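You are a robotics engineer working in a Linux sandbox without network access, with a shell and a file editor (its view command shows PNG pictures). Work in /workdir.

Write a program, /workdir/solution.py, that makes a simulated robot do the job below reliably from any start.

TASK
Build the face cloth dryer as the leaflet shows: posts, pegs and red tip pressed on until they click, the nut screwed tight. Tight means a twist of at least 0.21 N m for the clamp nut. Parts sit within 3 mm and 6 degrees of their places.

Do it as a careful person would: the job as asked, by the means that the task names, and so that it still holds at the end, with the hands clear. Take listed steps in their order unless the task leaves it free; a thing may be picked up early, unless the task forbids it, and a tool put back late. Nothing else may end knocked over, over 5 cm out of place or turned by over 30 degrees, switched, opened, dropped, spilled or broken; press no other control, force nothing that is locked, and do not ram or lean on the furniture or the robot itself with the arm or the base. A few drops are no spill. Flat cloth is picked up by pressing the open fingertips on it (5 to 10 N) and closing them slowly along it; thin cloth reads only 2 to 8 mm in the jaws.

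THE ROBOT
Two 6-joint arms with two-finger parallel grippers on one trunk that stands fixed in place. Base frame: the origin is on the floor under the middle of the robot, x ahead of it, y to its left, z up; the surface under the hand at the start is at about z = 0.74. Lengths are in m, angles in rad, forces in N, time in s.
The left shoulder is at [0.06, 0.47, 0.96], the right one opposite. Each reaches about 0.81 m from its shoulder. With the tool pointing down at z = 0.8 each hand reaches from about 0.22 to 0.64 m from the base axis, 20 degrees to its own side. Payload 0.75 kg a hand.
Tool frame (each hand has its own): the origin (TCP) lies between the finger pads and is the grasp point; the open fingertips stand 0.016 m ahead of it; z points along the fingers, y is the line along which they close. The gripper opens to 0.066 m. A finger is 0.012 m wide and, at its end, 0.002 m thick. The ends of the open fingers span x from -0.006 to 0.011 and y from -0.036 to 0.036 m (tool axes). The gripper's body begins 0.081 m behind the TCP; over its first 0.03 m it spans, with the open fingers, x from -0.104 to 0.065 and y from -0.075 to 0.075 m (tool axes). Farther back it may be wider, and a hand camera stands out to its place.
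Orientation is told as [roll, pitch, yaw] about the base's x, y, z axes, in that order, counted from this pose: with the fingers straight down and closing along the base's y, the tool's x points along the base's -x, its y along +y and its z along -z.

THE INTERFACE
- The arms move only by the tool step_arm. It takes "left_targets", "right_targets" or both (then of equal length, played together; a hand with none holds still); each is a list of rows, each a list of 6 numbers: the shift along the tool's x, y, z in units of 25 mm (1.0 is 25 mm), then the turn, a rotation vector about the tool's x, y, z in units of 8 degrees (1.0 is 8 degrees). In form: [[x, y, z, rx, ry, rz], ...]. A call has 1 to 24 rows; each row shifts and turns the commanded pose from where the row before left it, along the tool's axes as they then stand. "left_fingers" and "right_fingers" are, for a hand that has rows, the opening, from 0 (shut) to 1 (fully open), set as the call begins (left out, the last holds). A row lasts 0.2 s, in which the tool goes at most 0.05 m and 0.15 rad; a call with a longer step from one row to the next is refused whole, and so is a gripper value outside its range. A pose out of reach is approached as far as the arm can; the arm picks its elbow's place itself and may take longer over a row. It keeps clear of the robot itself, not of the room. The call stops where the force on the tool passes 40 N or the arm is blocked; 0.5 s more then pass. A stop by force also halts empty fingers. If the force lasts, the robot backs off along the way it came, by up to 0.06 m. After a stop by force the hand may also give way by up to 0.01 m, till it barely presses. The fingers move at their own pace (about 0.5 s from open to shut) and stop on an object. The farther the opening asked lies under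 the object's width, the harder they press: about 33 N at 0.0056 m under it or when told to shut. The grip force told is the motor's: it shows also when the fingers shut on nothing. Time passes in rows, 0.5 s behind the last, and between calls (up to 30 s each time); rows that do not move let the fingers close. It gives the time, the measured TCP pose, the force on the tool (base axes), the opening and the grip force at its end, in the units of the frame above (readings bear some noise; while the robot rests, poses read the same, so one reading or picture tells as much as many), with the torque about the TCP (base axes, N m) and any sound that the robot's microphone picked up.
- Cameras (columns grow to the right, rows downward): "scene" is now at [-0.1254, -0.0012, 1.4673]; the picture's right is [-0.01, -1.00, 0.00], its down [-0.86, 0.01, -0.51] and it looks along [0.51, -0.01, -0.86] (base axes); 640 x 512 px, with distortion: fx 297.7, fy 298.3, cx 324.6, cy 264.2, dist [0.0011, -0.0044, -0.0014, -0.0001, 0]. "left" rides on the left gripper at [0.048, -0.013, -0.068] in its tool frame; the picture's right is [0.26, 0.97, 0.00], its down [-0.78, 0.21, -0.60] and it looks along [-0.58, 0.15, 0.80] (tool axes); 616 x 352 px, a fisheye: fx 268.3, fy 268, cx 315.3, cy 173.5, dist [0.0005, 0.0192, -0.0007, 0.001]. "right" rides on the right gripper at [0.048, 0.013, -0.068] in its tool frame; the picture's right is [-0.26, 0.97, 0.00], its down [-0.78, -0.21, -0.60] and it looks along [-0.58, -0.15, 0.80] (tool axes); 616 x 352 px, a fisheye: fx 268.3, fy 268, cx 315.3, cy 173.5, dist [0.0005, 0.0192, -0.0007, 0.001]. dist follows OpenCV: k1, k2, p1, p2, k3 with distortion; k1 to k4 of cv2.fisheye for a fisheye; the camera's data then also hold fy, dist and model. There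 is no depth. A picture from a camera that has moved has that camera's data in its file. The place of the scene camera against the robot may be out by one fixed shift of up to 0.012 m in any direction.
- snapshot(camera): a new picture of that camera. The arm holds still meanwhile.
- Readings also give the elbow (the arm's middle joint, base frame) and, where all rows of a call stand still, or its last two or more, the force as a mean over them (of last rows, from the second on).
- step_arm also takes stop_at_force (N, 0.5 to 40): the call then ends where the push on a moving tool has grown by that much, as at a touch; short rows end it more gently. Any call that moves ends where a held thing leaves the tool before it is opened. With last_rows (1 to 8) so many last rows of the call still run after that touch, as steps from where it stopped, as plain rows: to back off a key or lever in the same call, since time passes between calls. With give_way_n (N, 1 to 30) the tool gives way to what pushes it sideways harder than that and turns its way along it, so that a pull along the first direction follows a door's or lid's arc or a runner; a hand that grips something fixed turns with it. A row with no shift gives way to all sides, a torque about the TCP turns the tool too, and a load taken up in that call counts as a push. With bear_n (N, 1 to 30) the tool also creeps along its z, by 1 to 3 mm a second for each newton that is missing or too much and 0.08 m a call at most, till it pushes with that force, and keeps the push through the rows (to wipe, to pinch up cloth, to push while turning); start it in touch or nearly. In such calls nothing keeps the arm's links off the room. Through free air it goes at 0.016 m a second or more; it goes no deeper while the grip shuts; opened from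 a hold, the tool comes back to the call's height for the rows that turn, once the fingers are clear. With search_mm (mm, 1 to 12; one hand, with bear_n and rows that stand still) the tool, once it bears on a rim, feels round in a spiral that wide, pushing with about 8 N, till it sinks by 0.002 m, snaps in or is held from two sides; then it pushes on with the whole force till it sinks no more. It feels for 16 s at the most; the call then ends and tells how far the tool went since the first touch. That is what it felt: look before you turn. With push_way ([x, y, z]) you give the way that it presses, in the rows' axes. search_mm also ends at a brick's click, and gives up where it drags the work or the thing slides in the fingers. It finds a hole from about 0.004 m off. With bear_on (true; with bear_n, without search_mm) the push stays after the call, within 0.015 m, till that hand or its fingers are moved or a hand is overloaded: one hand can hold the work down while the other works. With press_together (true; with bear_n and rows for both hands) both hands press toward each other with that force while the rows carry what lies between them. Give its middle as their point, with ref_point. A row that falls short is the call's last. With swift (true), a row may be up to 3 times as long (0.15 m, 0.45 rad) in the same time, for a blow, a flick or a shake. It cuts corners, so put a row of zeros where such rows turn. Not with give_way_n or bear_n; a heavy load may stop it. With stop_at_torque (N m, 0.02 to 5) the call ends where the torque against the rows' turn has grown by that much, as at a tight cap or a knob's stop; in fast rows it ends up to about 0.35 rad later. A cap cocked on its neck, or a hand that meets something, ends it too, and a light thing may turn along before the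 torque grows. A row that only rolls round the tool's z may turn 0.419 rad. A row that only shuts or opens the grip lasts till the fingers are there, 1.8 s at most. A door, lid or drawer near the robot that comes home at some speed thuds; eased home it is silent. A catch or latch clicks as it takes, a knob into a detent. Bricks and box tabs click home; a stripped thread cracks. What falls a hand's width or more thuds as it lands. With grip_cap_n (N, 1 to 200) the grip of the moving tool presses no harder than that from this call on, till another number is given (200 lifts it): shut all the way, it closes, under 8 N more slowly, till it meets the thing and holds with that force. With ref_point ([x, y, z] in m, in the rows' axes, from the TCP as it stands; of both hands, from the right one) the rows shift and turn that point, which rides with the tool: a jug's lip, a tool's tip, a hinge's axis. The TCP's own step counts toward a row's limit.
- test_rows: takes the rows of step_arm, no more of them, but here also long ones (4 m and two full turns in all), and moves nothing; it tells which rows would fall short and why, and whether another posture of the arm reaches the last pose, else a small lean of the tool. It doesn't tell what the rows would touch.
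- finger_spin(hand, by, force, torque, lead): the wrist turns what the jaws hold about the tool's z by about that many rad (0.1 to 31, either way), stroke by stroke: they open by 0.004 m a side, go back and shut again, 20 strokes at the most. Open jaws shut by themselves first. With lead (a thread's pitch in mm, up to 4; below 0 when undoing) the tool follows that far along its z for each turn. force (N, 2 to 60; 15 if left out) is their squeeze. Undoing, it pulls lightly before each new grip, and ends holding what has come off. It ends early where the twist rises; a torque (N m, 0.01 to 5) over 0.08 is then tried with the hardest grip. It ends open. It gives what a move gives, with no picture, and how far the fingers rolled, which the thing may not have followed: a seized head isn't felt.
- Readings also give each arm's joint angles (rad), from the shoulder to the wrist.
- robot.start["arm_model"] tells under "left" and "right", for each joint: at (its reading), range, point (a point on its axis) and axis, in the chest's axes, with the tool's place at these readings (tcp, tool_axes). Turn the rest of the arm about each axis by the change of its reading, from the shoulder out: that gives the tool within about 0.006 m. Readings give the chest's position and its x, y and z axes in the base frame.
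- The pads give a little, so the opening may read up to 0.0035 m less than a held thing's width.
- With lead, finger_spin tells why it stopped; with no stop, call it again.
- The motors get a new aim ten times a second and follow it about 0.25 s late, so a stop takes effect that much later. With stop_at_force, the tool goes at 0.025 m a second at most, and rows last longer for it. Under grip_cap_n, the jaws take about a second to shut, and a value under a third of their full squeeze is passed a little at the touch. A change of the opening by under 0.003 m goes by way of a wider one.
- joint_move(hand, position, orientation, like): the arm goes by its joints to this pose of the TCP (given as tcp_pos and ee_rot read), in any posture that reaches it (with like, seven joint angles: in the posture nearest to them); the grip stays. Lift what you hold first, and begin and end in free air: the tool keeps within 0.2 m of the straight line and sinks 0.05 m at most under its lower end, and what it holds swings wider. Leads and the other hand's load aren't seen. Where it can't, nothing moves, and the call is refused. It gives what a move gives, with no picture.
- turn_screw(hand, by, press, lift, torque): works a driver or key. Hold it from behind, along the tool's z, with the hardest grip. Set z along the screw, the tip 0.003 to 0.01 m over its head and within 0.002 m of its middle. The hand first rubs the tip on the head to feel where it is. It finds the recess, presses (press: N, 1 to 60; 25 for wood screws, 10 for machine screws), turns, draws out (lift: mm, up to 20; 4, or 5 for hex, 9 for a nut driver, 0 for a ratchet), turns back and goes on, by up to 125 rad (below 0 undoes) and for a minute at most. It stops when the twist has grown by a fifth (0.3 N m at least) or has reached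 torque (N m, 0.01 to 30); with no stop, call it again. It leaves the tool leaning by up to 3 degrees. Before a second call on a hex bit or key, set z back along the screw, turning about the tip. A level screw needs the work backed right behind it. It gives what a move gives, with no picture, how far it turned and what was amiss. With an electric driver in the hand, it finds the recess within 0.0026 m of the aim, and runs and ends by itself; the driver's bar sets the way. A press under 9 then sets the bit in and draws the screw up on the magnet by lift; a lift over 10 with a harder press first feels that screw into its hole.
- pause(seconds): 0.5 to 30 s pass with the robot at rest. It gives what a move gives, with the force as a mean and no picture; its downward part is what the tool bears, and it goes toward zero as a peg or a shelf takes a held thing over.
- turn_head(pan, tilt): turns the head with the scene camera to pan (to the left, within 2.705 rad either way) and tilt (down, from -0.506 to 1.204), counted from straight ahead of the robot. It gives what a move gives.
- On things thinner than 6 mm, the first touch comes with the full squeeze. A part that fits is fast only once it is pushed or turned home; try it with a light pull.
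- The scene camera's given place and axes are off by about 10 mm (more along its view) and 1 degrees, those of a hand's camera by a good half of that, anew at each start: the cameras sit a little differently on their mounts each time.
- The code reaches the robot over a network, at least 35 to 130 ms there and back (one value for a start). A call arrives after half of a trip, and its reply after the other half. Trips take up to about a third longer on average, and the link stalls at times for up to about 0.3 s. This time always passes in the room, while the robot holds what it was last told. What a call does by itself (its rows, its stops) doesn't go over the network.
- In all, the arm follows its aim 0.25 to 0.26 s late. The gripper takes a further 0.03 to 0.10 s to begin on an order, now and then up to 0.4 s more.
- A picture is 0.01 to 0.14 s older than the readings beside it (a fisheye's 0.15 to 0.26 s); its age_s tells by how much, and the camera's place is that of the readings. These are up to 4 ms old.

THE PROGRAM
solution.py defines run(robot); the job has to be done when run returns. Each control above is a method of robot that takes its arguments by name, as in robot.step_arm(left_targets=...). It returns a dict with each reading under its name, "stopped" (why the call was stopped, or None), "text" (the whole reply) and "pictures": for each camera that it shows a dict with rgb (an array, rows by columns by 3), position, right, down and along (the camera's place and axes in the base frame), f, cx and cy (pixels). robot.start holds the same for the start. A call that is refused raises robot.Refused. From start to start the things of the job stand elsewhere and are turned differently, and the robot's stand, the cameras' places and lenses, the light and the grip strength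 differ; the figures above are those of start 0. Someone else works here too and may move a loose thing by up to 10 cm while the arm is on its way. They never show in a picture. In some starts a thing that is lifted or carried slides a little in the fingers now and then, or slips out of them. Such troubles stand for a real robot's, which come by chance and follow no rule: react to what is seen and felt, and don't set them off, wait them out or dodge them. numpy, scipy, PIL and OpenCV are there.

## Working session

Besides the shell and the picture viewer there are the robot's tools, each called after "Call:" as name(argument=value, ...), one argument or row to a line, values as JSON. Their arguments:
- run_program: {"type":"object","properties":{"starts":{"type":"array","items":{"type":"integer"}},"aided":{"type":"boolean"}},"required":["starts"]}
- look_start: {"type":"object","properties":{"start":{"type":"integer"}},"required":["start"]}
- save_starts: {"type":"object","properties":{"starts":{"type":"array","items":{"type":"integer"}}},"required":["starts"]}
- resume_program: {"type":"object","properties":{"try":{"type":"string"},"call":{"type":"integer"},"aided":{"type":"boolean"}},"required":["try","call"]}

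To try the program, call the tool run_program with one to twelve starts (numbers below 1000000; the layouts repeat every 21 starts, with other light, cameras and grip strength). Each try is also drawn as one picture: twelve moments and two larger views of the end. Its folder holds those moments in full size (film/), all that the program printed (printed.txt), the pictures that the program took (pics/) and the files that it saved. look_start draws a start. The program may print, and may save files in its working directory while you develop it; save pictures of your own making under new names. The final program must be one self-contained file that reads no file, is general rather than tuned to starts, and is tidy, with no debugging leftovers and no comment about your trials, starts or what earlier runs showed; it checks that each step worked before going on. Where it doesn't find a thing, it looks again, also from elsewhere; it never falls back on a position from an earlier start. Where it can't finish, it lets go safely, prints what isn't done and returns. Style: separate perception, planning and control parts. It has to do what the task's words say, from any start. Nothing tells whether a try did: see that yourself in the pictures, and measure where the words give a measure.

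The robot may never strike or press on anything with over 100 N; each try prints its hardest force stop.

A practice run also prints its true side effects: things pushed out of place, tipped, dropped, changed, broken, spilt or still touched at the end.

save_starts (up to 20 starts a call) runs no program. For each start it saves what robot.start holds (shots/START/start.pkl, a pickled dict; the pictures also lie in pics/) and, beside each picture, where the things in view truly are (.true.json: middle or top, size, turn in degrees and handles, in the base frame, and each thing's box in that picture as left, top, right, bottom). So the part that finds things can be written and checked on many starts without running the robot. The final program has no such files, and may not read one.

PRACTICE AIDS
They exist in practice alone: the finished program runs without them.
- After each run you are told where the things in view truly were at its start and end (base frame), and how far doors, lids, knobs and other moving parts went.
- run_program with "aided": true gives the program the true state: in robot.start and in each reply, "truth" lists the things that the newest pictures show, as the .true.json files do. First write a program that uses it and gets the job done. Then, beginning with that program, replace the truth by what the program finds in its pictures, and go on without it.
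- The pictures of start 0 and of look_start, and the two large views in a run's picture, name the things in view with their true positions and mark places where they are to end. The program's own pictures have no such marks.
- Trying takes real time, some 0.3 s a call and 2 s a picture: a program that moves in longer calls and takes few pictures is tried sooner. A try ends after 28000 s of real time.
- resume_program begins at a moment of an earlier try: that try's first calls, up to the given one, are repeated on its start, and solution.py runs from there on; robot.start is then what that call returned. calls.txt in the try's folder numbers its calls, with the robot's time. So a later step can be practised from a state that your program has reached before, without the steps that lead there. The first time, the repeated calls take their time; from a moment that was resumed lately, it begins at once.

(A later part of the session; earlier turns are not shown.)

View /workdir/runs/036_start113/film.png

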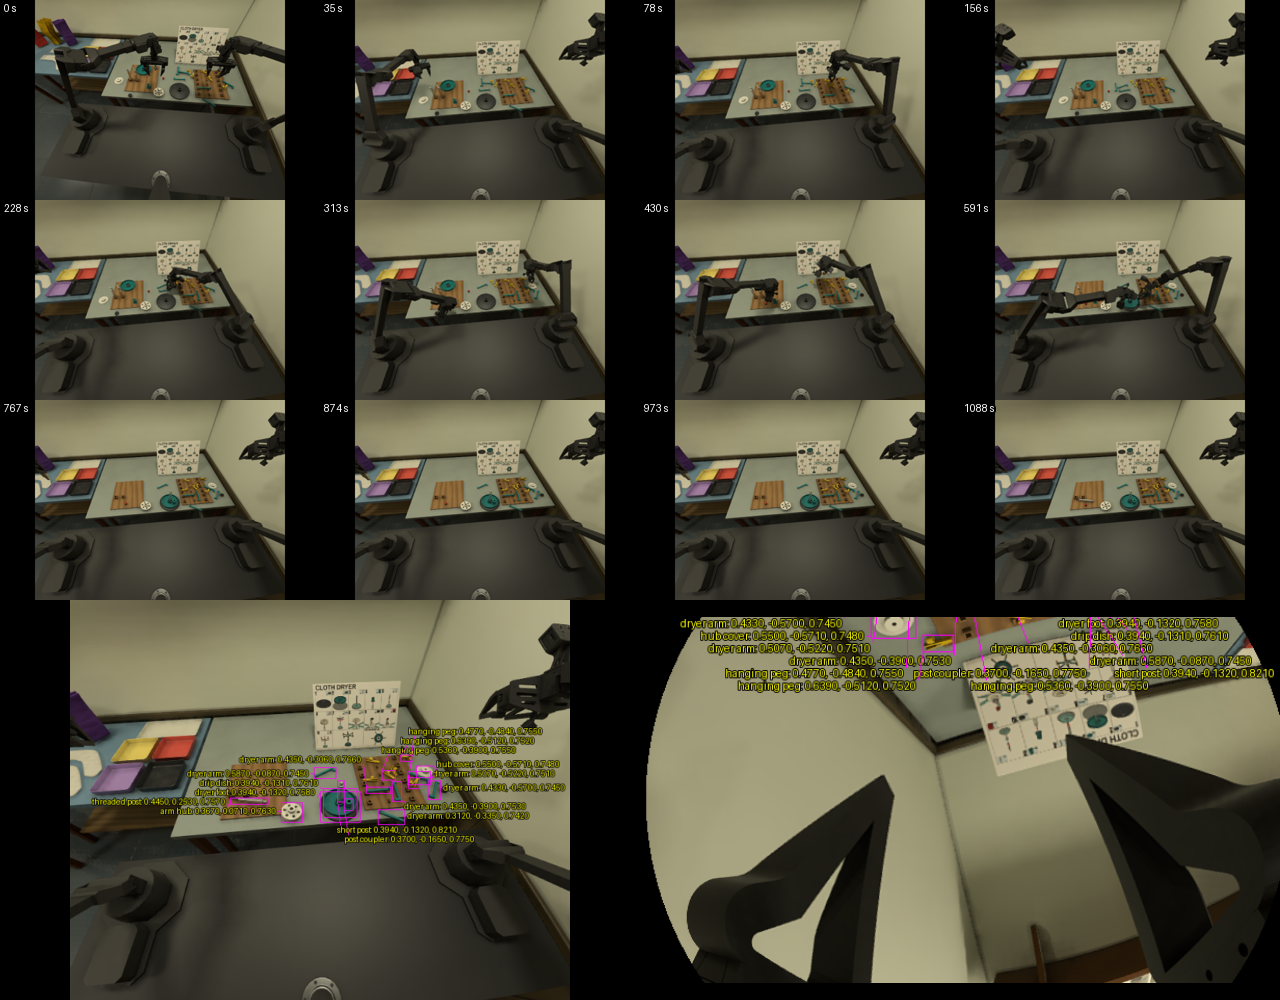

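```bash
cd /workdir/runs/036_start113; grep -n snapshot calls.txt | awk '{print $1,$2}' | tr '\n' ';' | cut -c1-2600; echo; ls pics | grep png | tr '\n' ' ' | cut -c1-3000; echo; sed -n 500,700p /workdir/src/k_task.py
```

```text
6:6 9.7;8:8 14.6;10:10 17.6;13:13 22.6;16:16 30.6;18:18 32.2;20:20 35.0;23:23 39.6;27:27 49.9;29:29 52.8;31:31 55.0;33:33 58.0;35:35 60.6;37:37 62.8;39:39 65.5;42:42 75.4;44:44 78.2;47:47 117.4;59:59 135.9;61:61 141.3;65:65 150.5;69:69 162.0;74:74 167.6;79:79 176.2;82:82 190.4;99:99 211.1;105:105 221.2;107:107 223.8;121:121 243.1;123:123 250.0;136:136 269.9;142:142 282.7;153:153 300.1;155:155 310.9;169:169 329.8;172:172 337.5;188:188 357.2;193:193 373.5;206:206 389.9;208:208 397.9;219:219 414.0;223:223 422.6;234:234 439.6;238:238 448.5;250:250 464.7;254:254 470.4;256:256 472.4;273:273 489.6;277:277 506.7;287:287 531.4;288:288 531.5;290:290 533.1;291:291 533.1;300:300 549.3;301:301 549.4;304:304 553.7;305:305 553.7;310:310 566.8;322:322 587.7;323:323 587.8;325:325 589.6;326:326 589.7;337:337 604.3;338:338 604.4;343:343 614.7;354:354 629.5;355:355 629.6;357:357 631.5;358:358 631.6;364:364 641.4;365:365 641.5;367:367 646.2;374:374 655.7;375:375 655.8;380:380 665.7;390:390 680.6;391:391 680.7;392:392 683.4;393:393 683.4;396:396 687.4;400:400 703.8;403:403 714.2;404:404 714.3;405:405 717.0;406:406 717.0;409:409 720.1;412:412 734.3;415:415 745.5;416:416 745.5;417:417 748.0;418:418 748.0;422:422 752.6;425:425 766.6;428:428 777.4;429:429 777.4;430:430 780.2;431:431 780.3;436:436 788.9;441:441 805.3;444:444 816.4;445:445 816.5;446:446 818.8;447:447 818.8;452:452 826.4;457:457 841.6;460:460 852.0;461:461 852.1;462:462 854.6;463:463 854.6;466:466 858.5;470:470 873.8;473:473 884.4;474:474 884.4;475:475 886.8;476:476 886.8;480:480 891.9;483:483 905.5;486:486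 916.0;487:487 916.0;488:488 918.3;489:489 918.3;494:494 926.5;499:499 941.7;502:502 952.6;503:503 952.7;504:504 955.1;505:505 955.1;508:508 958.4;511:511 972.7;514:514 983.6;515:515 983.6;516:516 986.0;517:517 986.1;521:521 991.2;525:525 1007.1;528:528 1018.3;529:529 1018.4;530:530 1020.6;531:531 1020.7;537:537 1030.2;542:542 1046.1;545:545 1056.9;546:546 1057.0;547:547 1059.5;548:548 1059.6;551:551 1063.6;

000_left.png 000_right.png 000_scene.png 007_scene.png 009_left.png 012_left.png 015_left.png 020_left.png 022_left.png 025_left.png 028_left.png 033_right.png 036_right.png 038_right.png 041_right.png 043_right.png 045_right.png 048_right.png 052_right.png 055_right.png 059_right.png 073_scene.png 075_left.png 080_left.png 085_right.png 091_right.png 097_right.png 101_right.png 119_right.png 126_right.png 128_right.png 144_right.png 146_left.png 161_left.png 168_right.png 180_right.png 182_left.png 198_left.png 201_left.png 218_left.png 224_right.png 238_right.png 240_left.png 252_left.png 256_right.png 268_right.png 272_right.png 285_right.png 289_right.png 291_right.png 309_right.png 314_left.png 325_left.png 326_right.png 328_left.png 329_right.png 338_left.png 339_right.png 342_left.png 343_right.png 349_left.png 361_left.png 362_right.png 364_left.png 365_right.png 377_left.png 378_right.png 383_left.png 395_left.png 396_right.png 398_left.png 399_right.png 405_left.png 406_right.png 408_right.png 416_left.png 417_right.png 422_left.png 432_left.png 433_right.png 434_left.png 435_right.png 438_right.png 443_scene.png 446_left.png 447_right.png 448_left.png 449_right.png 452_right.png 455_scene.png 458_left.png 459_right.png 460_left.png 461_right.png 465_right.png 468_scene.png 471_left.png 472_right.png 473_left.png 474_right.png 479_right.png 484_scene.png 487_left.png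 488_right.png 489_left.png 490_right.png 495_right.png 500_scene.png 503_left.png 504_right.png 505_left.png 506_right.png 509_right.png 513_scene.png 516_left.png 517_right.png 518_left.png 519_right.png 523_right.png 526_scene.png 529_left.png 530_right.png 531_left.png 532_right.png 537_right.png 542_scene.png 545_left.png 546_right.png 547_left.png 548_right.png 551_right.png 554_scene.png 557_left.png 558_right.png 559_left.png 560_right.png 564_right.png 568_scene.png 571_left.png 572_right.png 573_left.png 574_right.png 580_right.png 585_scene.png 588_left.png 589_right.png 590_left.png 591_right.png 594_right.png 

        points = apply(self.home, grid([-0.006, -0.006, 0.004], [0.006, 0.006, self.kind.entry + 0.016], 0.012).reshape(-1, 3))
        there = self.builder.scout.watch(self.hand.other, points, eye, self.hand, self.postures)
        self.watched |= there
        return there

    def pictures(self, wider=False):
        """A picture from each hand and, if asked, one more from elsewhere."""
        pictures = [self.link.picture(eye) for eye in (self.hand, self.hand.other)[:1 + self.watched]]
        if wider and self.watch(pictures[-1].pose[:3, 3]):
            pictures.append(self.link.picture(self.hand.other))
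        if self.parent.name == "arm":
            self.builder.scout.measure_crown(pictures)
        return pictures

    def leeway(self, guide):
        """How far the counterpart may lie from where it is thought to; an arm can only swing about its tenon."""
        if guide.name != "arm":
            return spread([2.5, 2.5, 2], [0.8, 0.8, 3])
        to_middle = about_origin(guide.pose[:3, 3] - guide.middle)
        return to_middle @ spread(1.3, [0.7, 0.7, 2.5]) @ to_middle.T

    def look(self, pictures, doubts, guesses=None):
        """Measure the part and its counterpart against each other; tell whether both are confirmed.

        Of the fits with each of the doubts from each of the guesses, a later one has to be plainly better to be preferred.
        """
        hand, part, scout = self.hand, self.part, self.builder.scout
        post, hub = (self.world.parts[name][0] for name in ("threaded post", "hub"))
        guide = together([post, hub] if hub.parent and self.parent in (post, hub) else [self.parent])
        before, was, fits = part.pose, guide.pose, []
        if self.inside and not guesses:
            part.pose = shift(*self.home[:3, :2] @ -self.astray()[:2]) @ before
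            fits.append((scout.measure_joined(pictures, part, guide), part.pose, guide.pose))
        for doubt, guess in product(doubts, guesses or [before]):
            part.pose, guide.pose = guess, was
            both = {part: doubt, guide: self.leeway(guide)}
            shares = scout.measure(pictures[::-1], both, anchor=-1) if guesses else scout.measure(pictures, both)
            fits.append((shares, part.pose, guide.pose))
        note("  fits", *[np.round(fit[0], 2) for fit in fits]) if len(fits) > 1 else None
        shares, part.pose, guide.pose = fits[np.argmax([sum(fit[0]) - 0.04 * i for i, fit in enumerate(fits)])]
        seen = min(shares[:1 + self.watched]) > Scout.SURE
        note("  moved", fmt(offset(part.pose, before)))
        if seen:
            self.world.correct(guide.members[0], guide.pose)
        else:
            part.pose = before
        if hand.load:
            hand.grip = inv(part.pose) @ hand.tool
        note("  joint", np.round(shares, 2), fmt(offset(guide.pose, was)), "astray", fmt(self.astray()))
        return seen

    def find(self, pictures):
        """Look for the held part, with ever wider doubts."""
        hand, doubt = self.hand, square_up(self.hand)
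        pads = hand.tool @ shift(*FINGERTIP - EZ * 4 * MM)
        turned = [pads @ frame(ry(angle * DEG)) @ inv(pads) @ self.part.pose for angle in (20, -20, 40, -40)]
        return (self.look(pictures, [doubt / 16, doubt]) or self.look(pictures, [4 * doubt, 9 * held_doubt(hand)])
                or self.look(pictures, [2 * doubt], turned))

    def confirm(self, pictures=None):
        """Measure the held part against its counterpart, and make sure that it can still be joined."""
        hand, part = self.hand, self.part
        pictures = pictures or self.pictures()
        found = self.find(pictures)
        if not found:
            pictures = self.pictures(wider=True)
            found = self.find(pictures)
        if part.shape.limbed and self.astray()[2] > self.kind.entry and Judge(pictures, part, self.world.things()).heed_limbs(part):
            hand.grip = inv(part.pose) @ hand.tool
        elif not found:
            self.world.foot.doubts += 1
            raise Trouble(f"the {part.name} and the {self.parent.name} are not seen as expected")
        if np.linalg.norm(self.astray()[3:]) > 25 * DEG:
            raise Trouble(f"the {part.name} has turned in the fingers")
        tool = self.tool_at(0)
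        roomy = gripper_room(tool[None], hand.width, self.world.obstacles(part))[0] > -0.7 * MM
        if not (self.inside or roomy and np.isfinite(hand.strain(hand.nearest(tool, hand.joints)))):
            raise Trouble(f"the {part.name} cannot be joined as it lies in the fingers")

    def check(self):
        """Look for the part in its joint, once the fingers are off it."""
        part, pictures = self.part, self.pictures()
        guesses = [part.pose] * (part.pose is not None) + [self.home @ shift(z=self.kind.entry * share) for share in (0.1, 0.6, 1)]
        for guess in guesses:
            part.pose = guess
            if self.look(pictures, [spread([2, 2, 4], [2, 2, 4])]) and np.linalg.norm(self.astray()[:2]) < 4 * MM:
                break
        else:
            part.pose = self.home
            if not self.fast:
                part.lose()
                raise Trouble(f"the {part.name} is not on its seat")
        note("  RESULT", part.name, "clicks", self.link.clicks - self.clicks, fmt(self.astray()))

    # ---- moving

    def sweep(self):
        """The postures that the arm takes at work, with the first at the joint's mouth and the last well over it."""
        return [self.hand.nearest(T, self.choice.postures[0]) for T in
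                (self.tool_at(self.kind.entry), self.tool_at(0), self.tool_at(0) @ shift(z=-Planner.BACK),
                 self.tool_at(self.kind.lift))]

    def approach(self):
        hand, mover = self.hand, self.builder.mover
        mover.make_room(hand, self.postures)
        mover.travel(hand, self.postures[-1])
        self.watch((hand.rig.tool(self.postures[0]) @ hand.rig.mount)[:3, 3])
        self.confirm()

    def hover(self, height, tolerance):
        """Come to a height over the seat, centred to within the tolerance."""
        self.servo.settle(self.tool_at(height), np.array([tolerance, tolerance, 2 * MM]), 4, inv(self.hand.grip)[:3, 3])

    def push(self, height, force):
        """Bear toward a height over the seat while the push leans round in a circle, so that the bevels guide the part."""
        around, axes = np.vstack([np.c_[regular(10, 1.0), np.zeros(10)], np.zeros((2, 3))]), self.home[:3, :3].T
        forces = min(0.3 * force, 2.5) * around - force * EZ
        self.servo.press(self.part.pose[:3, 3], forces @ axes, (around - EZ) @ axes, self.tool_at(height))
        note("  push %2d" % force, fmt(self.astray()))

    def enter(self):
        """Set the part on the mouth of the joint and push; tell whether it went in."""
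        entry = self.kind.entry
        self.hover(entry + 3.5 * MM, 0.8 * MM)
        note("  hover  ", fmt(self.astray()), np.round(self.aside / MM, 1))
        self.clicks = self.link.clicks
        self.servo.touch(self.tool_at(entry - 2 * MM), np.array([0.5, 0.5, 1.5]) * MM, inv(self.hand.grip)[:3, 3])
        note("  touch  ", fmt(self.astray()))
        for force in (4, 8):
            self.push(entry - 2 * MM, force)
            if self.fast or self.astray()[2] < entry - 4 * MM:
                return True
        return False

    def insert(self):
        """Try where the joint is seen, then where it is seen from more sides, then round about."""
        kind = self.kind
        if kind.clear > kind.entry:
            self.servo.line(self.tool_at(kind.clear + 8 * MM))
            self.confirm()
            self.hover(kind.clear + 4 * MM, 1.2 * MM)
        for i, self.aside in enumerate(self.PECKS):
            self.servo.line(self.tool_at(kind.entry + 7 * MM))
            self.confirm(self.pictures(wider=i or self.part.setbacks))
            if self.enter():
                return
        raise Trouble(f"the {self.part.name} does not go in")

    def drive(self, forces):
        """Push the part down to its seat, harder only where it sticks, and on till it clicks if it is one that does."""
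        level = 0
        for _ in range(10):
            height = self.astray()[2]
            self.push(max(height - 6 * MM, 0), forces[level])
            if self.fast if self.kind.clicks else level and self.astray()[2] < 2 * MM:
                break
            level += self.astray()[2] > height - 1.5 * MM or self.astray()[2] < 3 * MM
            if level == len(forces) or self.astray()[2] < -3 * MM:
                break
        self.servo.relax()

    def fasten(self):
        """Drive the part home; harder only once it is seen to be in its joint, for it may slide or turn in the fingers."""
        for forces in ((4,) if self.kind.clicks else (4, 8), (8, 13), (13, 19, 26)):
            if not self.fast:
                self.drive(forces)
            if self.fast:
                return
            self.confirm()
            if not self.inside:
                self.confirm(self.pictures(wider=True))
            if not self.inside:
                raise Trouble(f"the {self.part.name} has missed its joint")
            if self.done:
                return

    def retake(self):
        self.builder.close_on(self.hand, self.part, shift(z=MM) @ self.hand.grip, self.hand.width, self.choice.gaps[0])

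    def run(self):
        builder, hand, part, gap = self.builder, self.hand, self.part, self.choice.gaps[0]
        self.approach()
        for attempt in range(4):
            try:
                self.retake() if attempt else self.insert()
                self.fasten()
            except Trouble as trouble:
                if hand.load and not self.fast and (self.kind.clicks or not self.inside):
                    self.servo.line(raised(hand.tool, self.kind.lift - self.astray()[2]), 5 * MM)
                    raise
                print(trouble)
            builder.let_go(hand, gap)
            self.check()
            if self.done:
                break
        else:
            part.fault = f"the {part.name} is not surely home"
        part.parent, part.seat = self.parent, self.seat
        if part.name == "hub":
            self.parent.pose = part.pose @ inv(self.seat)
```

```bash
cd /workdir/dev; cat t135.py; sed -n 700,900p /workdir/src/k_task.py
```

```text
"""t135.py RUN x y z radius count [n0 n1]: crops round a point from a built run's pictures"""
import sys,glob,json,numpy as np,cv2
d='/workdir/runs/%s/pics'%sys.argv[1]; pt=np.array([float(a) for a in sys.argv[2:5]]); r=float(sys.argv[5]); N=int(sys.argv[6]); C=[]
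n0,n1=(int(sys.argv[7]),int(sys.argv[8])) if len(sys.argv)>7 else (0,9999)
for f in sorted(glob.glob(d+'/*.json'),key=lambda f:int(f.split('/')[-1].split('_')[0])):
    j=json.load(open(f)); n=int(f.split('/')[-1].split('_')[0]); p=np.array([j['right'],j['down'],j['along']])@(pt-j['position']); D=np.linalg.norm(p)
    if p[2]<=0 or not n0<=n<=n1: continue
    rho=np.hypot(*p[:2]); th=np.arctan2(rho,p[2]) if 'scene' not in f else rho/p[2]; u=np.array([j['cx'],j['cy']])+j.get('f',268)*th*p[:2]/rho
    H,W=(512,640) if 'scene' in f else (352,616)
    if 25<u[0]<W-25 and 10<u[1]<H-10 and (D<0.45 or 'scene' in f and r>.05): C.append((n,f,u,max(int(r/D*268),22)))
print(len(C),[c[0] for c in C]); C=[C[i] for i in np.unique(np.linspace(0,len(C)-1,N).astype(int))]; T=[]
for n,f,u,w in C:
    im=cv2.imread(f[:-5]+'.png'); im=cv2.copyMakeBorder(im,w,w,w,w,0)[int(u[1]):int(u[1])+2*w,int(u[0]):int(u[0])+2*w]
    im=cv2.resize(((im/255.)**.75*255).astype(np.uint8),(220,220),interpolation=cv2.INTER_CUBIC); cv2.putText(im,'%d%s'%(n,f.split('_')[-1][0]),(3,16),0,.55,(255,0,255),2); T.append(im)
T+=[T[0]*0]*(-len(T)%6); cv2.imwrite('/workdir/v/%s.png'%sys.argv[1][-3:],np.vstack([np.hstack(T[i:i+6]) for i in range(0,len(T),6)]))


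class Screwing(Joining):
    """Sets the nut on its thread, runs it down with a light grip and turns it tight with a firm one."""

    TIGHT = 0.31  # as read, which includes the wrist's own friction
    LIGHT_GRIP, FULL_GRIP = 16, 200
    fast = done = False

    def turning_posture(self, q, height, tip=EZ * FINGERTIP):
        """The posture near q with a point of the tool on the nut at a height: upright, or leaning as little as the reach demands."""
        hand, point = self.hand, apply(self.home, EZ * (height + 4.5 * MM))
        turn, outward = hand.rig.tool(q)[:3, :3], unit((point - hand.shoulder) * [1, 1, 0])
        tools = [frame(turn_onto(turn[:, 2], unit(lean * outward - self.home[:3, 2])) @ turn, point)
                 for lean in np.arange(0, 0.5, 0.012)]
        postures = hand.nearest(np.array(tools) @ shift(*-tip), q)
        return postures[np.argmax(postures[:, 2] > 0.44)]

    def sweep(self):
        postures = super().sweep()
        turning = [self.turning_posture(postures[0], height) for height in (0, 25 * MM)]
        return postures[:1] + [q + [0, 0, 0, 0, 0, roll] for q in turning for roll in np.arange(8) * np.pi / 4] + postures[1:]

    def roll_range(self):
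        """How far the wrist can roll back and on from where it is."""
        rolls, q = np.arange(0, 3.0, 0.05), self.turning_posture(self.hand.joints, self.astray()[2] + 2 * MM)
        free = np.isfinite(self.hand.strain(np.c_[np.tile(q[:5] + [0, 0, 0, 0, 0.01], (len(rolls), 1)), rolls]))
        return np.array([-1, 1]) * rolls[free].max(initial=1.0) - q[5]

    def retake(self):
        """Each stroke begins with a grip of its own."""

    def regrip(self, firmly=False):
        """Let go, roll back, look, and take the nut again: lightly on the wrist's axis, or firmly in the middle of the pads."""
        hand, part, servo = self.hand, self.part, self.servo
        servo.relax()
        hand.load = None
        servo.fingers(hand.width + 16 * MM)
        servo.roll(self.roll_range()[0])
        if not any(self.look(self.pictures(wider), [spread([1, 1, 3], [1.5, 1.5, 1])]) for wider in (False, True)):
            raise Trouble("the nut is not seen on its thread")
        tip = FINGERTIP * [0.8 if firmly else 0.1, 0, 1]
        goal = hand.rig.tool(self.turning_posture(hand.joints, self.astray()[2], tip))
        if (np.abs(offset(goal, hand.tool)) > np.repeat([12 * MM, 6 * DEG], 3)).any():
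            servo.line(goal)
        servo.settle(goal, np.array([0.8, 0.8, 1.3]) * MM, 4, tip)
        servo.fingers(0, grip_cap_n=self.FULL_GRIP if firmly else self.LIGHT_GRIP)
        note("  regrip", fmt(offset(goal, hand.tool)), "%.1f lean %.1f" % (hand.opening / MM, np.arccos(-goal[2, 2]) / DEG))
        hand.load, hand.grip = part, inv(part.pose) @ hand.tool

    def stroke(self):
        """Turn the nut as far as the wrist can, in slow stages lest the fingers slide off it; tell whether it stalled."""
        servo, down = self.servo, -self.home[None, :3, 2].repeat(2, 0)
        servo.press(self.part.pose[:3, 3], 3 * down, down)
        self.fast = True
        for angle in [self.roll_range()[1] / 3] * 3:
            stopped = servo.roll(angle, 0.13, stop_at_torque=0.13)
            note("  STROKE", bool(stopped), "%.2f %.3f %.1f" % (self.hand.joints[5], servo.torque, self.hand.opening / MM), fmt(self.astray()))
            if stopped or servo.torque > 0.18:
                return True
        return False

    def fasten(self):
        hand, servo = self.hand, self.servo
        stalled = not hand.load
        if hand.load:
            self.drive((4, 8))
        try:
            for _ in range(18):
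                if stalled and self.astray()[2] < 5.5 * MM:
                    self.regrip(firmly=True)
                    self.done = servo.twist(self.TIGHT)
                if self.done:
                    break
                self.regrip()
                stalled = self.stroke()
            servo.relax()
        finally:
            hand.load, hand.width = None, self.kind.widths.max()
            servo.fingers(hand.width + 2 * Kind.GAP, grip_cap_n=self.FULL_GRIP)
        for arm in self.world.parts["arm"]:
            arm.pose = arm.parent.pose @ arm.seat if arm.parent else arm.pose


def run(robot):
    Builder(robot).build()
```

```bash
cd /workdir/dev; python t135.py 036_start113 0.394 -0.132 0.87 0.055 24 361 449; sed -n 290,500p /workdir/src/k_task.py
```

```text
21 [361, 362, 364, 365, 377, 378, 395, 396, 398, 399, 405, 406, 408, 416, 417, 433, 435, 438, 443, 447, 449]
                return
            (now, _, choices, i), then, blocking = planner.best_pick([part], anyhow), later(), in_lane(part, lane)
            if now > 3.2 and min(hand.reach(part.middle) for hand in world.hands) > 0.66 and self.drag(part, now - 0.5):
                continue
            if not blocking and (then < 1 or then < now + 0.7):
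                return
            note(" tidy", part.name, part.middle, "lane" if blocking else "later %.1f" % then)
            receiver = min(world.hands, key=lambda hand: onward[hand].min() + 10 * hand.reach(part.middle))
            spots = list(islice(planner.handy_spots(part, receiver, dryer["foot"][0].middle, lane), 8))
            good = [poses for poses in spots if not kind.stands or later(poses) < (2 if blocking else min(2, then - 0.6))]
            best = (np.inf,)
            for poses in good or spots * bool(blocking):
                best = min(best, (*planner.best_move(part, poses), poses), key=lambda option: option[0])
                if best[0] < 1:
                    break
            if np.isfinite(best[0]):
                hand = self.pick(part, *best[1:3])
                if hand:
                    with world.imagining(dryer, part.name):
                        choice = planner.placings(hand, part, best[3], joining=False, held=True)
                    self.put_down(hand, choice.poses[:1] if np.isfinite(choice.costs[0]) else best[3])
                continue
            own = {receiver: anyhow[receiver], receiver.other: anyhow[receiver] + np.inf}
            direct = planner.best_pick([part], own)[0] + planner.REGRASP
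            if (blocking or then > 2.5) and self.ferry(part, own, direct, () if good else lane):
                continue
            if blocking and now > 2 and self.drag(part, now - 0.5):
                continue
            if not (blocking and np.isfinite(now)):
                return
            if self.pick(part, choices, i):
                self.put_down(choices.hand, [], lane)

    def place_foot(self):
        """Slide the foot to where both hands can work on it, once the way is clear."""
        world, foot = self.world, self.world.foot
        slides = 0
        for attempt in range(8):
            site = self.planner.foot_site(0.3 + 0.2 * slides) if attempt < 7 else foot.pose[:3, 3]
            note("site", site, "from", foot.pose[:3, 3], [round(float(h.reach(site)), 3) for h in world.hands])
            way = (site - foot.pose[:3, 3]) * [1, 1, 0]
            lane = [foot.moved(shift(*way * share) @ foot.pose) for share in np.linspace(0.1, 1, 10)]
            there = np.linalg.norm(way) < 5 * MM
            if there or not attempt or any(in_lane(part, lane) for part in world.loose()):
                for part in world.loose():
                    self.tidy(part, world.finished(site), lane)
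            if there:
                return
            blocking = [part for part in world.loose() if in_lane(part, lane)]
            if not blocking or attempt > 2:
                self.slide_foot(way)
                slides += 1
                for part in blocking:
                    part.lose()
                    self.scout.search_missing(part.name)

    def slide_foot(self, way):
        foot, best = self.world.foot, (np.inf,)
        for hand in self.world.hands:
            choices = self.planner.pickings(hand, foot)
            costs, postures = choices.costs + foot.kind.flaws, choices.postures
            for share in np.linspace(0.1, 1, 10):
                ends = shift(*way * share) @ choices.poses @ foot.kind.grips
                postures, before = hand.nearest(ends, postures), postures
                costs += np.where(np.abs(postures - before).max(1) < 0.4, 0.15 * hand.strain(postures), np.inf)
            costs += np.where(gripper_room(ends, WIDE_OPEN, self.world.obstacles(foot)) > 5 * MM, 0, np.inf)
            best = min(best, (costs.min(), choices, costs.argmin()), key=lambda option: option[0])
        if not np.isfinite(best[0]):
            raise Trouble("no hand can slide the foot")
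        if not self.take(foot, *best[1:]):
            return
        hand = best[1].hand
        servo, goal, level = self.servos[hand], shift(*way) @ hand.tool, foot.pose
        try:
            servo.line(goal)
            force, before = 5.0, np.inf
            for _ in range(25):
                left = (goal - hand.tool)[:3, 3] * [1, 1, 0]
                force, before = force + 1.5 * (left @ unit(way) > before - 1.5 * MM), left @ unit(way)
                tug = np.outer([force, force / 3], unit(left + 8 * MM * unit(way)))
                note("  tug %.1f" % force, left)
                if before < 3 * MM or force > 24 or servo.press(foot.middle, tug, unit(tug), goal):
                    break
            servo.relax()
        finally:
            self.let_go(hand, 8 * MM)
            foot.pose = shift(*(foot.pose[:2, 3] - level[:2, 3])) @ level
        share, = self.scout.measure([self.link.picture(hand)], {foot: spread([5, 5, 0.5], [0.2, 0.2, 12])})
        note("  foot %.2f" % share, foot.pose[:3, 3])
        if share < self.scout.FAINT:
            foot.lose()
            raise Trouble("the foot is not where it was slid to")

    # ---- joining

    def add(self, name, places):
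        """Join one more part of this name at one of the places."""
        hand = self.fetch(self.world.parts[name], places)
        (Screwing if name == "nut" else Joining)(self, hand, places).run()

    # ---- the whole job

    def next_step(self):
        """Do the next thing that the leaflet asks for; False if there is none."""
        world = self.world
        if not world.surveyed:
            self.scout.survey()
            world.surveyed = True
        elif not world.foot_placed:
            self.place_foot()
            world.foot_placed = True
        elif world.open_steps():
            self.add(*world.open_steps()[0])
        else:
            return False
        return True

    def recover(self):
        """Put down what is not wanted or keeps failing in its present grip, and look for what is missing."""
        world = self.world
        if world.surveyed and world.open_steps():
            wanted = world.open_steps()[0][0] if world.foot_placed else "foot"
            for hand in world.hands:
                if hand.load:
                    hand.load.setbacks += 1
                    if hand.load.name != wanted or hand.load.colour and (hand.load.dangles or hand.load.setbacks % 4 == 0):
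                        self.put_down(hand, [])
            self.scout.search_missing(wanted)
            if world.foot.pose is None:
                raise Trouble("the foot is not to be found")

    def finish(self):
        """Leave the hands empty and clear, and tell what is not done."""
        world = self.world
        for hand in sorted(world.hands, key=lambda hand: not hand.load):
            try:
                if hand.load:
                    self.put_down(hand, [])
                self.mover.rest(hand)
            except Exception as trouble:
                print(f"the {hand.name} arm stays where it is:", trouble)
        undone = [f"{name} ({len(places)} to go)" for name, places in world.open_steps()]
        undone += [part.fault for part in world.built() if part.fault]
        print("not done: " + ", ".join(undone) if undone else "the dryer is built")

    def build(self):
        troubles, began = 0, self.link.reading["time"]
        while troubles < self.PATIENCE and self.link.reading["time"] < began + self.STEP_TIME:
            try:
                if troubles:
                    self.recover()
                if not self.next_step():
                    break
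                troubles, began = 0, self.link.reading["time"]
            except Exception as trouble:
                print("trying again:", trouble)
                note(traceback.format_exc()) if not isinstance(trouble, Trouble) else None
                troubles += 1
        self.finish()


def fmt(twist):
    return np.round(twist / ([MM] * 3 + [DEG] * 3), 1)


class Joining:
    """Puts the part that a hand holds on its seat, while the other hand watches."""

    PECKS = np.array([[0, 0], [0, 0], [0, 0], [1, 0], [-1, 0], [0, 1], [0, -1]]) * 1.6 * MM

    def __init__(self, builder, hand, places):
        self.builder, self.hand, self.part, self.servo = builder, hand, hand.load, builder.servos[hand]
        self.kind, self.world, self.link = self.part.kind, builder.world, builder.link
        self.choice = builder.planner.placings(hand, self.part, [parent.pose @ seat for parent, seat in places],
                                               joining=True, held=True)
        if not np.isfinite(self.choice.costs[0]):
            raise Trouble(f"the {self.part.name} cannot be joined in this grip")
        self.parent = places[self.choice.which[0]][0]
        self.seat = inv(self.parent.pose) @ self.choice.poses[0]
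        self.watched, self.clicks, self.aside = False, self.link.clicks, np.zeros(2)
        self.postures = self.sweep()

    @property
    def home(self):
        return self.parent.pose @ self.seat

    def tool_at(self, height):
        return self.home @ shift(*self.aside, height) @ self.hand.grip

    def astray(self):
        """The twist from the seat to the part, in the seat's axes."""
        return offset(inv(self.home) @ self.part.pose, np.eye(4))

    @property
    def fast(self):
        return self.link.clicks > self.clicks

    @property
    def inside(self):
        astray = self.astray()
        return np.linalg.norm(astray[:2]) < 5 * MM and astray[2] < self.kind.entry - 3 * MM and np.linalg.norm(astray[3:5]) < 10 * DEG

    @property
    def done(self):
        return self.fast if self.kind.clicks else self.astray()[2] < self.kind.slack

    # ---- looking

    def watch(self, eye):
        """Bring the other hand to where it sees the joint across the sight from this eye; tell whether it got there."""
        points = apply(self.home, grid([-0.006, -0.006, 0.004], [0.006, 0.006, self.kind.entry + 0.016], 0.012).reshape(-1, 3))
```

View /workdir/v/113.png

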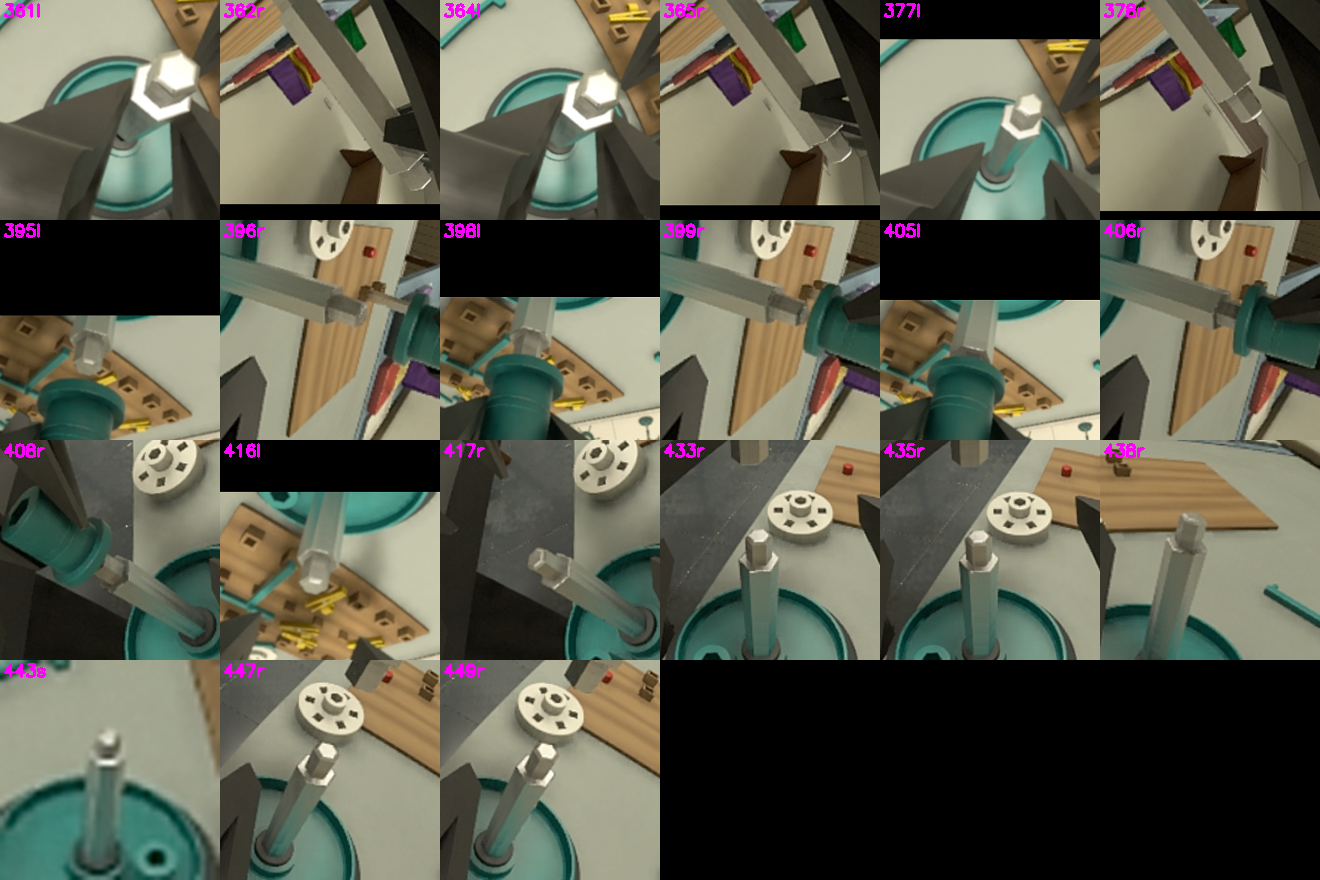

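```bash
cd /workdir; grep -n "click" src/*.py | cut -c1-200; grep -n "SURE\b.*=\|FAINT.*=" src/*.py | head -3; grep -n -A12 "def lose" src/*.py; grep -n -A22 "def search_missing" src/*.py; sed -n 365,376p runs/036_start113/calls.txt
python - <<'E'
import glob,re,collections
S=collections.defaultdict(list)
for f in sorted(glob.glob('/workdir/runs/0[23]*/*.txt')):
    if f.endswith('calls.txt'): continue
    L=open(f,errors='ignore').read().split('\n')
    for i,l in enumerate(L):
        m=re.search(r'RESULT (.+?) clicks (\d+)',l)
        if m and int(m.group(2))>0:
            j=[k for k in L[max(0,i-3):i] if ' joint ' in k]
            if j:
                v=[float(x) for x in re.search(r'joint \[(.*?)\]',j[-1]).group(1).split()]
                S[m.group(1)].append((min(v),v,f.split('/')[-2]))
for k,v in S.items():
    v.sort(); print(k,len(v),[(x[1],x[2]) for x in v[:7]])
E
```

```text
src/g_parts.py:87:    def __init__(self, shape, colour, grasps, entry=0.0, clear=None, clicks=False, stands=True, raked=False, spare=20, slack=2.5):
src/g_parts.py:88:        self.shape, self.colour, self.clicks, self.stands, self.raked = shape, colour, clicks, stands, raked
src/g_parts.py:151:        "short post": Kind(short_post_shape(), None, post_grasps((50, 75, 100)), 22, clicks=True, stands=False),
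src/g_parts.py:152:        "coupler": Kind(coupler_shape(), "teal", round_pinch(22, 26.8, (7,), 4), 16, clicks=True),
src/g_parts.py:153:        "threaded post": Kind(threaded_post_shape(), None, post_grasps((40, 62, 84)), 16, clicks=True, stands=False),
src/g_parts.py:158:        "red tip": Kind(tip_shape(), "red", round_pinch(9, 17, (2, 5)), 8.6, clicks=True),
src/g_parts.py:159:        "peg": Kind(peg_shape(), "yellow", peg_grasps(), 10.9, clicks=True, stands=False, raked=True),
src/i_control.py:229:        self.clicks = 0
src/i_control.py:249:        self.clicks += sounds.count("snap") + sounds.count("click") - sounds.count("pop")
src/k_task.py:469:        self.watched, self.clicks, self.aside = False, self.link.clicks, np.zeros(2)
src/k_task.py:485:        return self.link.clicks > self.clicks
src/k_task.py:494:        return self.fast if self.kind.clicks else self.astray()[2] < self.kind.slack
src/k_task.py:592:        note("  RESULT", part.name, "clicks", self.link.clicks - self.clicks, fmt(self.astray()))
src/k_task.py:625:        self.clicks = self.link.clicks
src/k_task.py:649:        """Push the part down to its seat, harder only where it sticks, and on till it clicks if it is one that does."""
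src/k_task.py:654:            if self.fast if self.kind.clicks else level and self.astray()[2] < 2 * MM:
src/k_task.py:663:        for forces in ((4,) if self.kind.clicks else (4, 8), (8, 13), (13, 19, 26)):
src/k_task.py:687:                if hand.load and not self.fast and (self.kind.clicks or not self.inside):
src/j_scout.py:27:    FAINT, SURE, PLAIN = 0.35, 0.45, 0.57
src/g_parts.py:142:    def lose(self):
src/g_parts.py-143-        self.last_seen, self.pose, self.parent, self.dangles = self.middle, None, None, False
src/g_parts.py-144-
src/g_parts.py-145-
src/g_parts.py-146-def make_parts():
src/g_parts.py-147-    """The parts by name."""
src/g_parts.py-148-    kinds = {
src/g_parts.py-149-        "foot": Kind(foot_shape(), "dark", round_pinch(24, 29.2, (8,), 4)),
src/g_parts.py-150-        "dish": Kind(dish_shape(), "teal", round_pinch(13, 39.5, (2, 4, 5.2)), 24),
src/g_parts.py-151-        "short post": Kind(short_post_shape(), None, post_grasps((50, 75, 100)), 22, clicks=True, stands=False),
src/g_parts.py-152-        "coupler": Kind(coupler_shape(), "teal", round_pinch(22, 26.8, (7,), 4), 16, clicks=True),
src/g_parts.py-153-        "threaded post": Kind(threaded_post_shape(), None, post_grasps((40, 62, 84)), 16, clicks=True, stands=False),
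src/g_parts.py-154-        "hub": Kind(hub_shape(), "white", round_pinch(29, 28, (3, 6), 4), 34.4, 70.4),
src/j_scout.py:209:    def search_missing(self, wanted):
src/j_scout.py-210-        """Look for parts that were just lost, first near by; and all over the table if none of the wanted name is at hand."""
src/j_scout.py-211-        world = self.world
src/j_scout.py-212-        lost = [part for part in self.missing() if part.last_seen is not None]
src/j_scout.py-213-        if lost or world.foot.doubts or not any(hand.load for hand in world.hands):
src/j_scout.py-214-            for hand in world.hands:
src/j_scout.py-215-                self.mover.rest(hand)
src/j_scout.py-216-            picture = self.link.scene_picture(self.overview.rig)
src/j_scout.py-217-            if world.foot.pose is not None:
src/j_scout.py-218-                self._follow_dryer(picture)
src/j_scout.py-219-                world.foot.doubts = 0
src/j_scout.py-220-            self._follow_boards(picture)
src/j_scout.py-221-        for part in lost:
src/j_scout.py-222-            if part.pose is None:
src/j_scout.py-223-                self._search(part.last_seen[:2] - 0.14, part.last_seen[:2] + 0.14, 5)
src/j_scout.py-224-            part.last_seen = None
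src/j_scout.py-225-        spare = [part for part in world.parts[wanted] if part.pose is not None and not part.parent]
src/j_scout.py-226-        if not spare or world.foot.pose is None or any(part.pose is None for part in lost):
src/j_scout.py-227-            self._search(*self._corners(), 12)
src/j_scout.py-228-
src/j_scout.py-229-    def measure(self, pictures, doubts, anchor=0, reconsider=False):
src/j_scout.py-230-        """Fit bodies to the pictures, exactly so in one picture's frame; tell how well each is confirmed."""
src/j_scout.py-231-        others = self.world.things(*(member for body in doubts for member in body.members))
365 641.5 s snapshot
366 646.2 s step_arm
367 646.2 s snapshot
368 648.3 s joint_move
369 649.1 s joint_move
370 650.2 s step_arm
371 653.2 s step_arm
372 654.1 s step_arm
373 655.6 s step_arm
374 655.7 s snapshot
375 655.8 s snapshot
376 661.2 s step_arm
short post True 9 [([0.73, 0.77], '021_start5'), ([0.74, 0.86], '025_start2'), ([0.76, 0.79], '021_start6'), ([0.77, 0.76], '025_start5'), ([0.8, 0.97], '021_start0'), ([0.81, 0.8], '025_start6'), ([0.81, 0.84], '025_start4')]
coupler True 8 [([0.72, 0.91], '025_start5'), ([0.74, 0.81], '021_start6'), ([0.76, 0.91], '021_start2'), ([0.78, 0.95], '025_start2'), ([0.79, 0.9], '021_start5'), ([0.87, 0.81], '021_start0'), ([0.87, 0.86], '025_start4')]
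threaded post True 7 [([0.77, 0.89], '021_start2'), ([0.77, 0.89], '025_start2'), ([0.8, 0.91], '025_start5'), ([0.81, 0.83], '021_start6'), ([0.86, 0.91], '025_start4'), ([0.87, 0.92], '021_start4'), ([0.9, 0.89], '021_start0')]
short post 49 [([0.74, 0.7], '031_start35'), ([0.71, 0.81], '031_start36'), ([0.72, 0.83], '034_start75'), ([0.73, 0.73], '032_start40'), ([0.73, 0.84], '034_start76'), ([0.75, 0.81], '026_start5'), ([0.75, 0.81], '032_start46')]
coupler 49 [([0.65, 0.9], '033_start65'), ([0.66, 0.72], '031_start17'), ([0.66, 0.9], '026_start6'), ([0.7, 0.93], '026_start2'), ([0.71, 0.77], '033_start51'), ([0.71, 0.79], '031_start36'), ([0.71, 0.88], '034_start75')]
threaded post 49 [([0.64, 0.86], '031_start35'), ([0.68, 0.83], '031_start36'), ([0.73, 0.92], '032_start40'), ([0.74, 0.88], '034_start67'), ([0.75, 0.85], '033_start65'), ([0.75, 0.91], '034_start77'), ([0.76, 0.89], '026_start2')]
red tip 37 [([0.61, 0.65], '031_start17'), ([0.72, 0.61], '031_start35'), ([0.79, 0.61], '029_start10'), ([0.75, 0.62], '032_start54'), ([0.63, 0.67], '026_start5'), ([0.74, 0.65], '034_start75'), ([0.87, 0.65], '031_start33')]
peg 204 [([0.11, 0.63], '029_start13'), ([0.31, 0.57], '029_start14'), ([0.71, 0.48], '034_start67'), ([0.79, 0.48], '033_start53'), ([0.82, 0.5], '034_start78'), ([0.64, 0.51], '031_start35'), ([0.72, 0.51], '031_start35')]
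```

```bash
cd /workdir/dev; python - <<'E'
from ed import sub
import inspect; print(inspect.signature(sub))
E
sed -n 236,262p ../src/i_control.py; sed -n 150,208p ../src/j_scout.py; grep -n "dish" ../src/*.py | cut -c1-190
```

```text
(p, *pairs)
        exact = hand.rig.chain.nearest(tool, angles)
        hand.joints = exact if np.isfinite(exact).all() else angles
        hand.opening = self.reading[hand.name + "_opening"]
        if hand.load:
            hand.load.pose = hand.tool @ inv(hand.grip)

    def _learn_bias(self, hand, data):
        tool = camera_frame(data) @ inv(hand.rig.nominal_mount)
        self.biases[hand].append((tool_read(self.reading, hand.name) - tool)[:3, 3])
        self._update(hand, tool)

    def _listen(self, reply):
        sounds = str(reply.get("heard"))
        self.clicks += sounds.count("snap") + sounds.count("click") - sounds.count("pop")
        return reply

    def call(self, control, **arguments):
        self.reading = reply = getattr(self.robot, control)(**arguments)
        self._listen(reply)
        note("     ", control, extra(reply)) if extra(reply) else None
        for hand in self.hands:
            self._update(hand, shift(*-np.median(self.biases[hand], 0)) @ tool_read(reply, hand.name))
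        return reply

    def check_loads(self):
        for hand in self.hands:
            part = hand.load
                if missing:
                    finder.find(missing, near, high, upright)
        return finder.hints

    def _look_closer(self, hints):
        for name, place in hints[:5]:
            if any(part.name == name for part in self.missing()):
                note(" closer", name, place)
                self._find(self._tour(place[:2] - 0.06, place[:2] + 0.06, 5), place[:2] - 0.09, place[:2] + 0.09)

    def missing(self):
        return [part for parts in self.world.parts.values() for part in parts if part.pose is None]

    def _search(self, low, high, count):
        """Look for the missing parts on a stretch of the table, from new viewpoints."""
        low, high = np.maximum(low, self._corners()[0]), np.minimum(high, self._corners()[1])
        if (high > low).all():
            note(" search", [part.name for part in self.missing()], low, high)
            self._look_closer(self._find(self._tour(low, high, count), low, high))

    def _follow_dryer(self, picture):
        """If the dryer has been shifted, measure it anew."""
        world, foot = self.world, self.world.foot
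        dryer, others = together(world.built()), world.things(*world.built())
        before = support([picture], dryer, others)[0]
        for far in (35, 8):
            Fit([picture], {dryer: spread([far, far, 0.3], [0.1, 0.1, 10])}, others, steady=True).lock_on(self.rng)
        note(" dryer", fmt(offset(dryer.pose, foot.pose)), before, support([picture], dryer, others))
        if (np.abs(dryer.pose - foot.pose)[:3, 3].max() > 5 * MM
                and support([picture], dryer, others)[0] > max(before + 0.12, self.SURE)):
            change = dryer.pose @ inv(foot.pose)
            for part in dryer.members:
                part.pose = change @ part.pose
            world.foot_placed &= len(dryer.members) > 1

    def _follow_boards(self, picture):
        """If someone has moved a board, measure it anew, with all that lay on it."""
        world = self.world
        for board, seen in zip((world.board, world.rack), self._boards_in(picture)):
            change, others = seen.pose @ inv(board.pose), world.built()
            corners = apply(board.pose, board.shape.corners[-1])
            note(" board", board.name, np.abs(apply(change, corners) - corners).max(), support([picture], seen, others), support([picture], board, others))
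            if np.abs(apply(change, corners) - corners).max() < 12 * MM or (
                    support([picture], seen, others)[0] < support([picture], board, others)[0] + 0.1):
                continue
            lying = world.loose(*(hand.load for hand in world.hands))
            riders = [part for part in lying if ground_at(part.middle[None], [board], 0.0)[0]]
            for body in [board] + riders:
                body.pose = change @ body.pose
            low, high = board.middle[:2] - 0.22, board.middle[:2] + 0.22
            pictures = self._tour(np.maximum(low, self._corners()[0]), high, 10)
            Fit(pictures, {board: spread([8, 8, 0.3], [0.1, 0.1, 1.5])}, steady=True).run((20, 12, 8, 5), (3, 2, 1.5, 1.2))
            for part in riders:
                part.pose = board.pose @ inv(seen.pose) @ part.pose
            for part in lying:
                if part.colour and (np.abs(part.middle - board.middle) < 0.21).all():
                    part.pose = None
            self._find(pictures, np.maximum(low, self._corners()[0]), high)

../src/c_shapes.py:17:def dish_shape():
../src/e_search.py:206:        """The heights of the ground at these places, without and with the foot and the dish."""
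../src/e_search.py:208:        for body in (body for body in self.known if body.name in ("foot", "dish")):
../src/g_parts.py:150:        "dish": Kind(dish_shape(), "teal", round_pinch(13, 39.5, (2, 4, 5.2)), 24),
../src/g_parts.py:166:    ("dish", "foot", [shift(z=12 * MM)]),
../src/j_scout.py:145:        for name in ("foot", "dish", "hub", "cover", "coupler", "red tip", "nut", "peg", "arm"):
```

```bash
cd /workdir/dev; cat t136.py | head -70
```

```text
from mock import *
for k in map(int,sys.argv[1:]):
    B=mocked('','peg5','/workdir/runs/033_start58'); W=B.world; W.foot_placed=True; t0=time.time()
    T=shift(.403,-.145,.74)@frame(rz(179*DEG-np.arctan2(*W.parts['hub'][0].pose[1::-1,0])))@shift(*-W.foot.pose[:3,3])
    for p in W.built(): p.pose=T@p.pose
    for h in W.hands: h.joints=h.rest.copy(); B.servos[h].forget_aim(); B.servos[h].aim_known=True
    peg=next(p for p in W.parts['peg'] if not p.parent); R=peg.shape.rests[1+k%2]
    peg.pose=frame(rz(k//2*np.pi/2-.17)@R,[.518,-.204,.747])@shift(*-peg.shape.middle); peg.failures=0
    core.note=lambda *w:print('%.0fs'%(time.time()-t0),*w,flush=True) if w[0].strip().split()[0] in ('pick','DRAG','grip','##','RESULT','drag') else None
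    core.print=lambda *w:print('%.0fs !!'%(time.time()-t0),*w,flush=True); B.PATIENCE=4
    print('== case',k,W.rack.middle,np.round(peg.pose[:3,2],2)); B.build()
```

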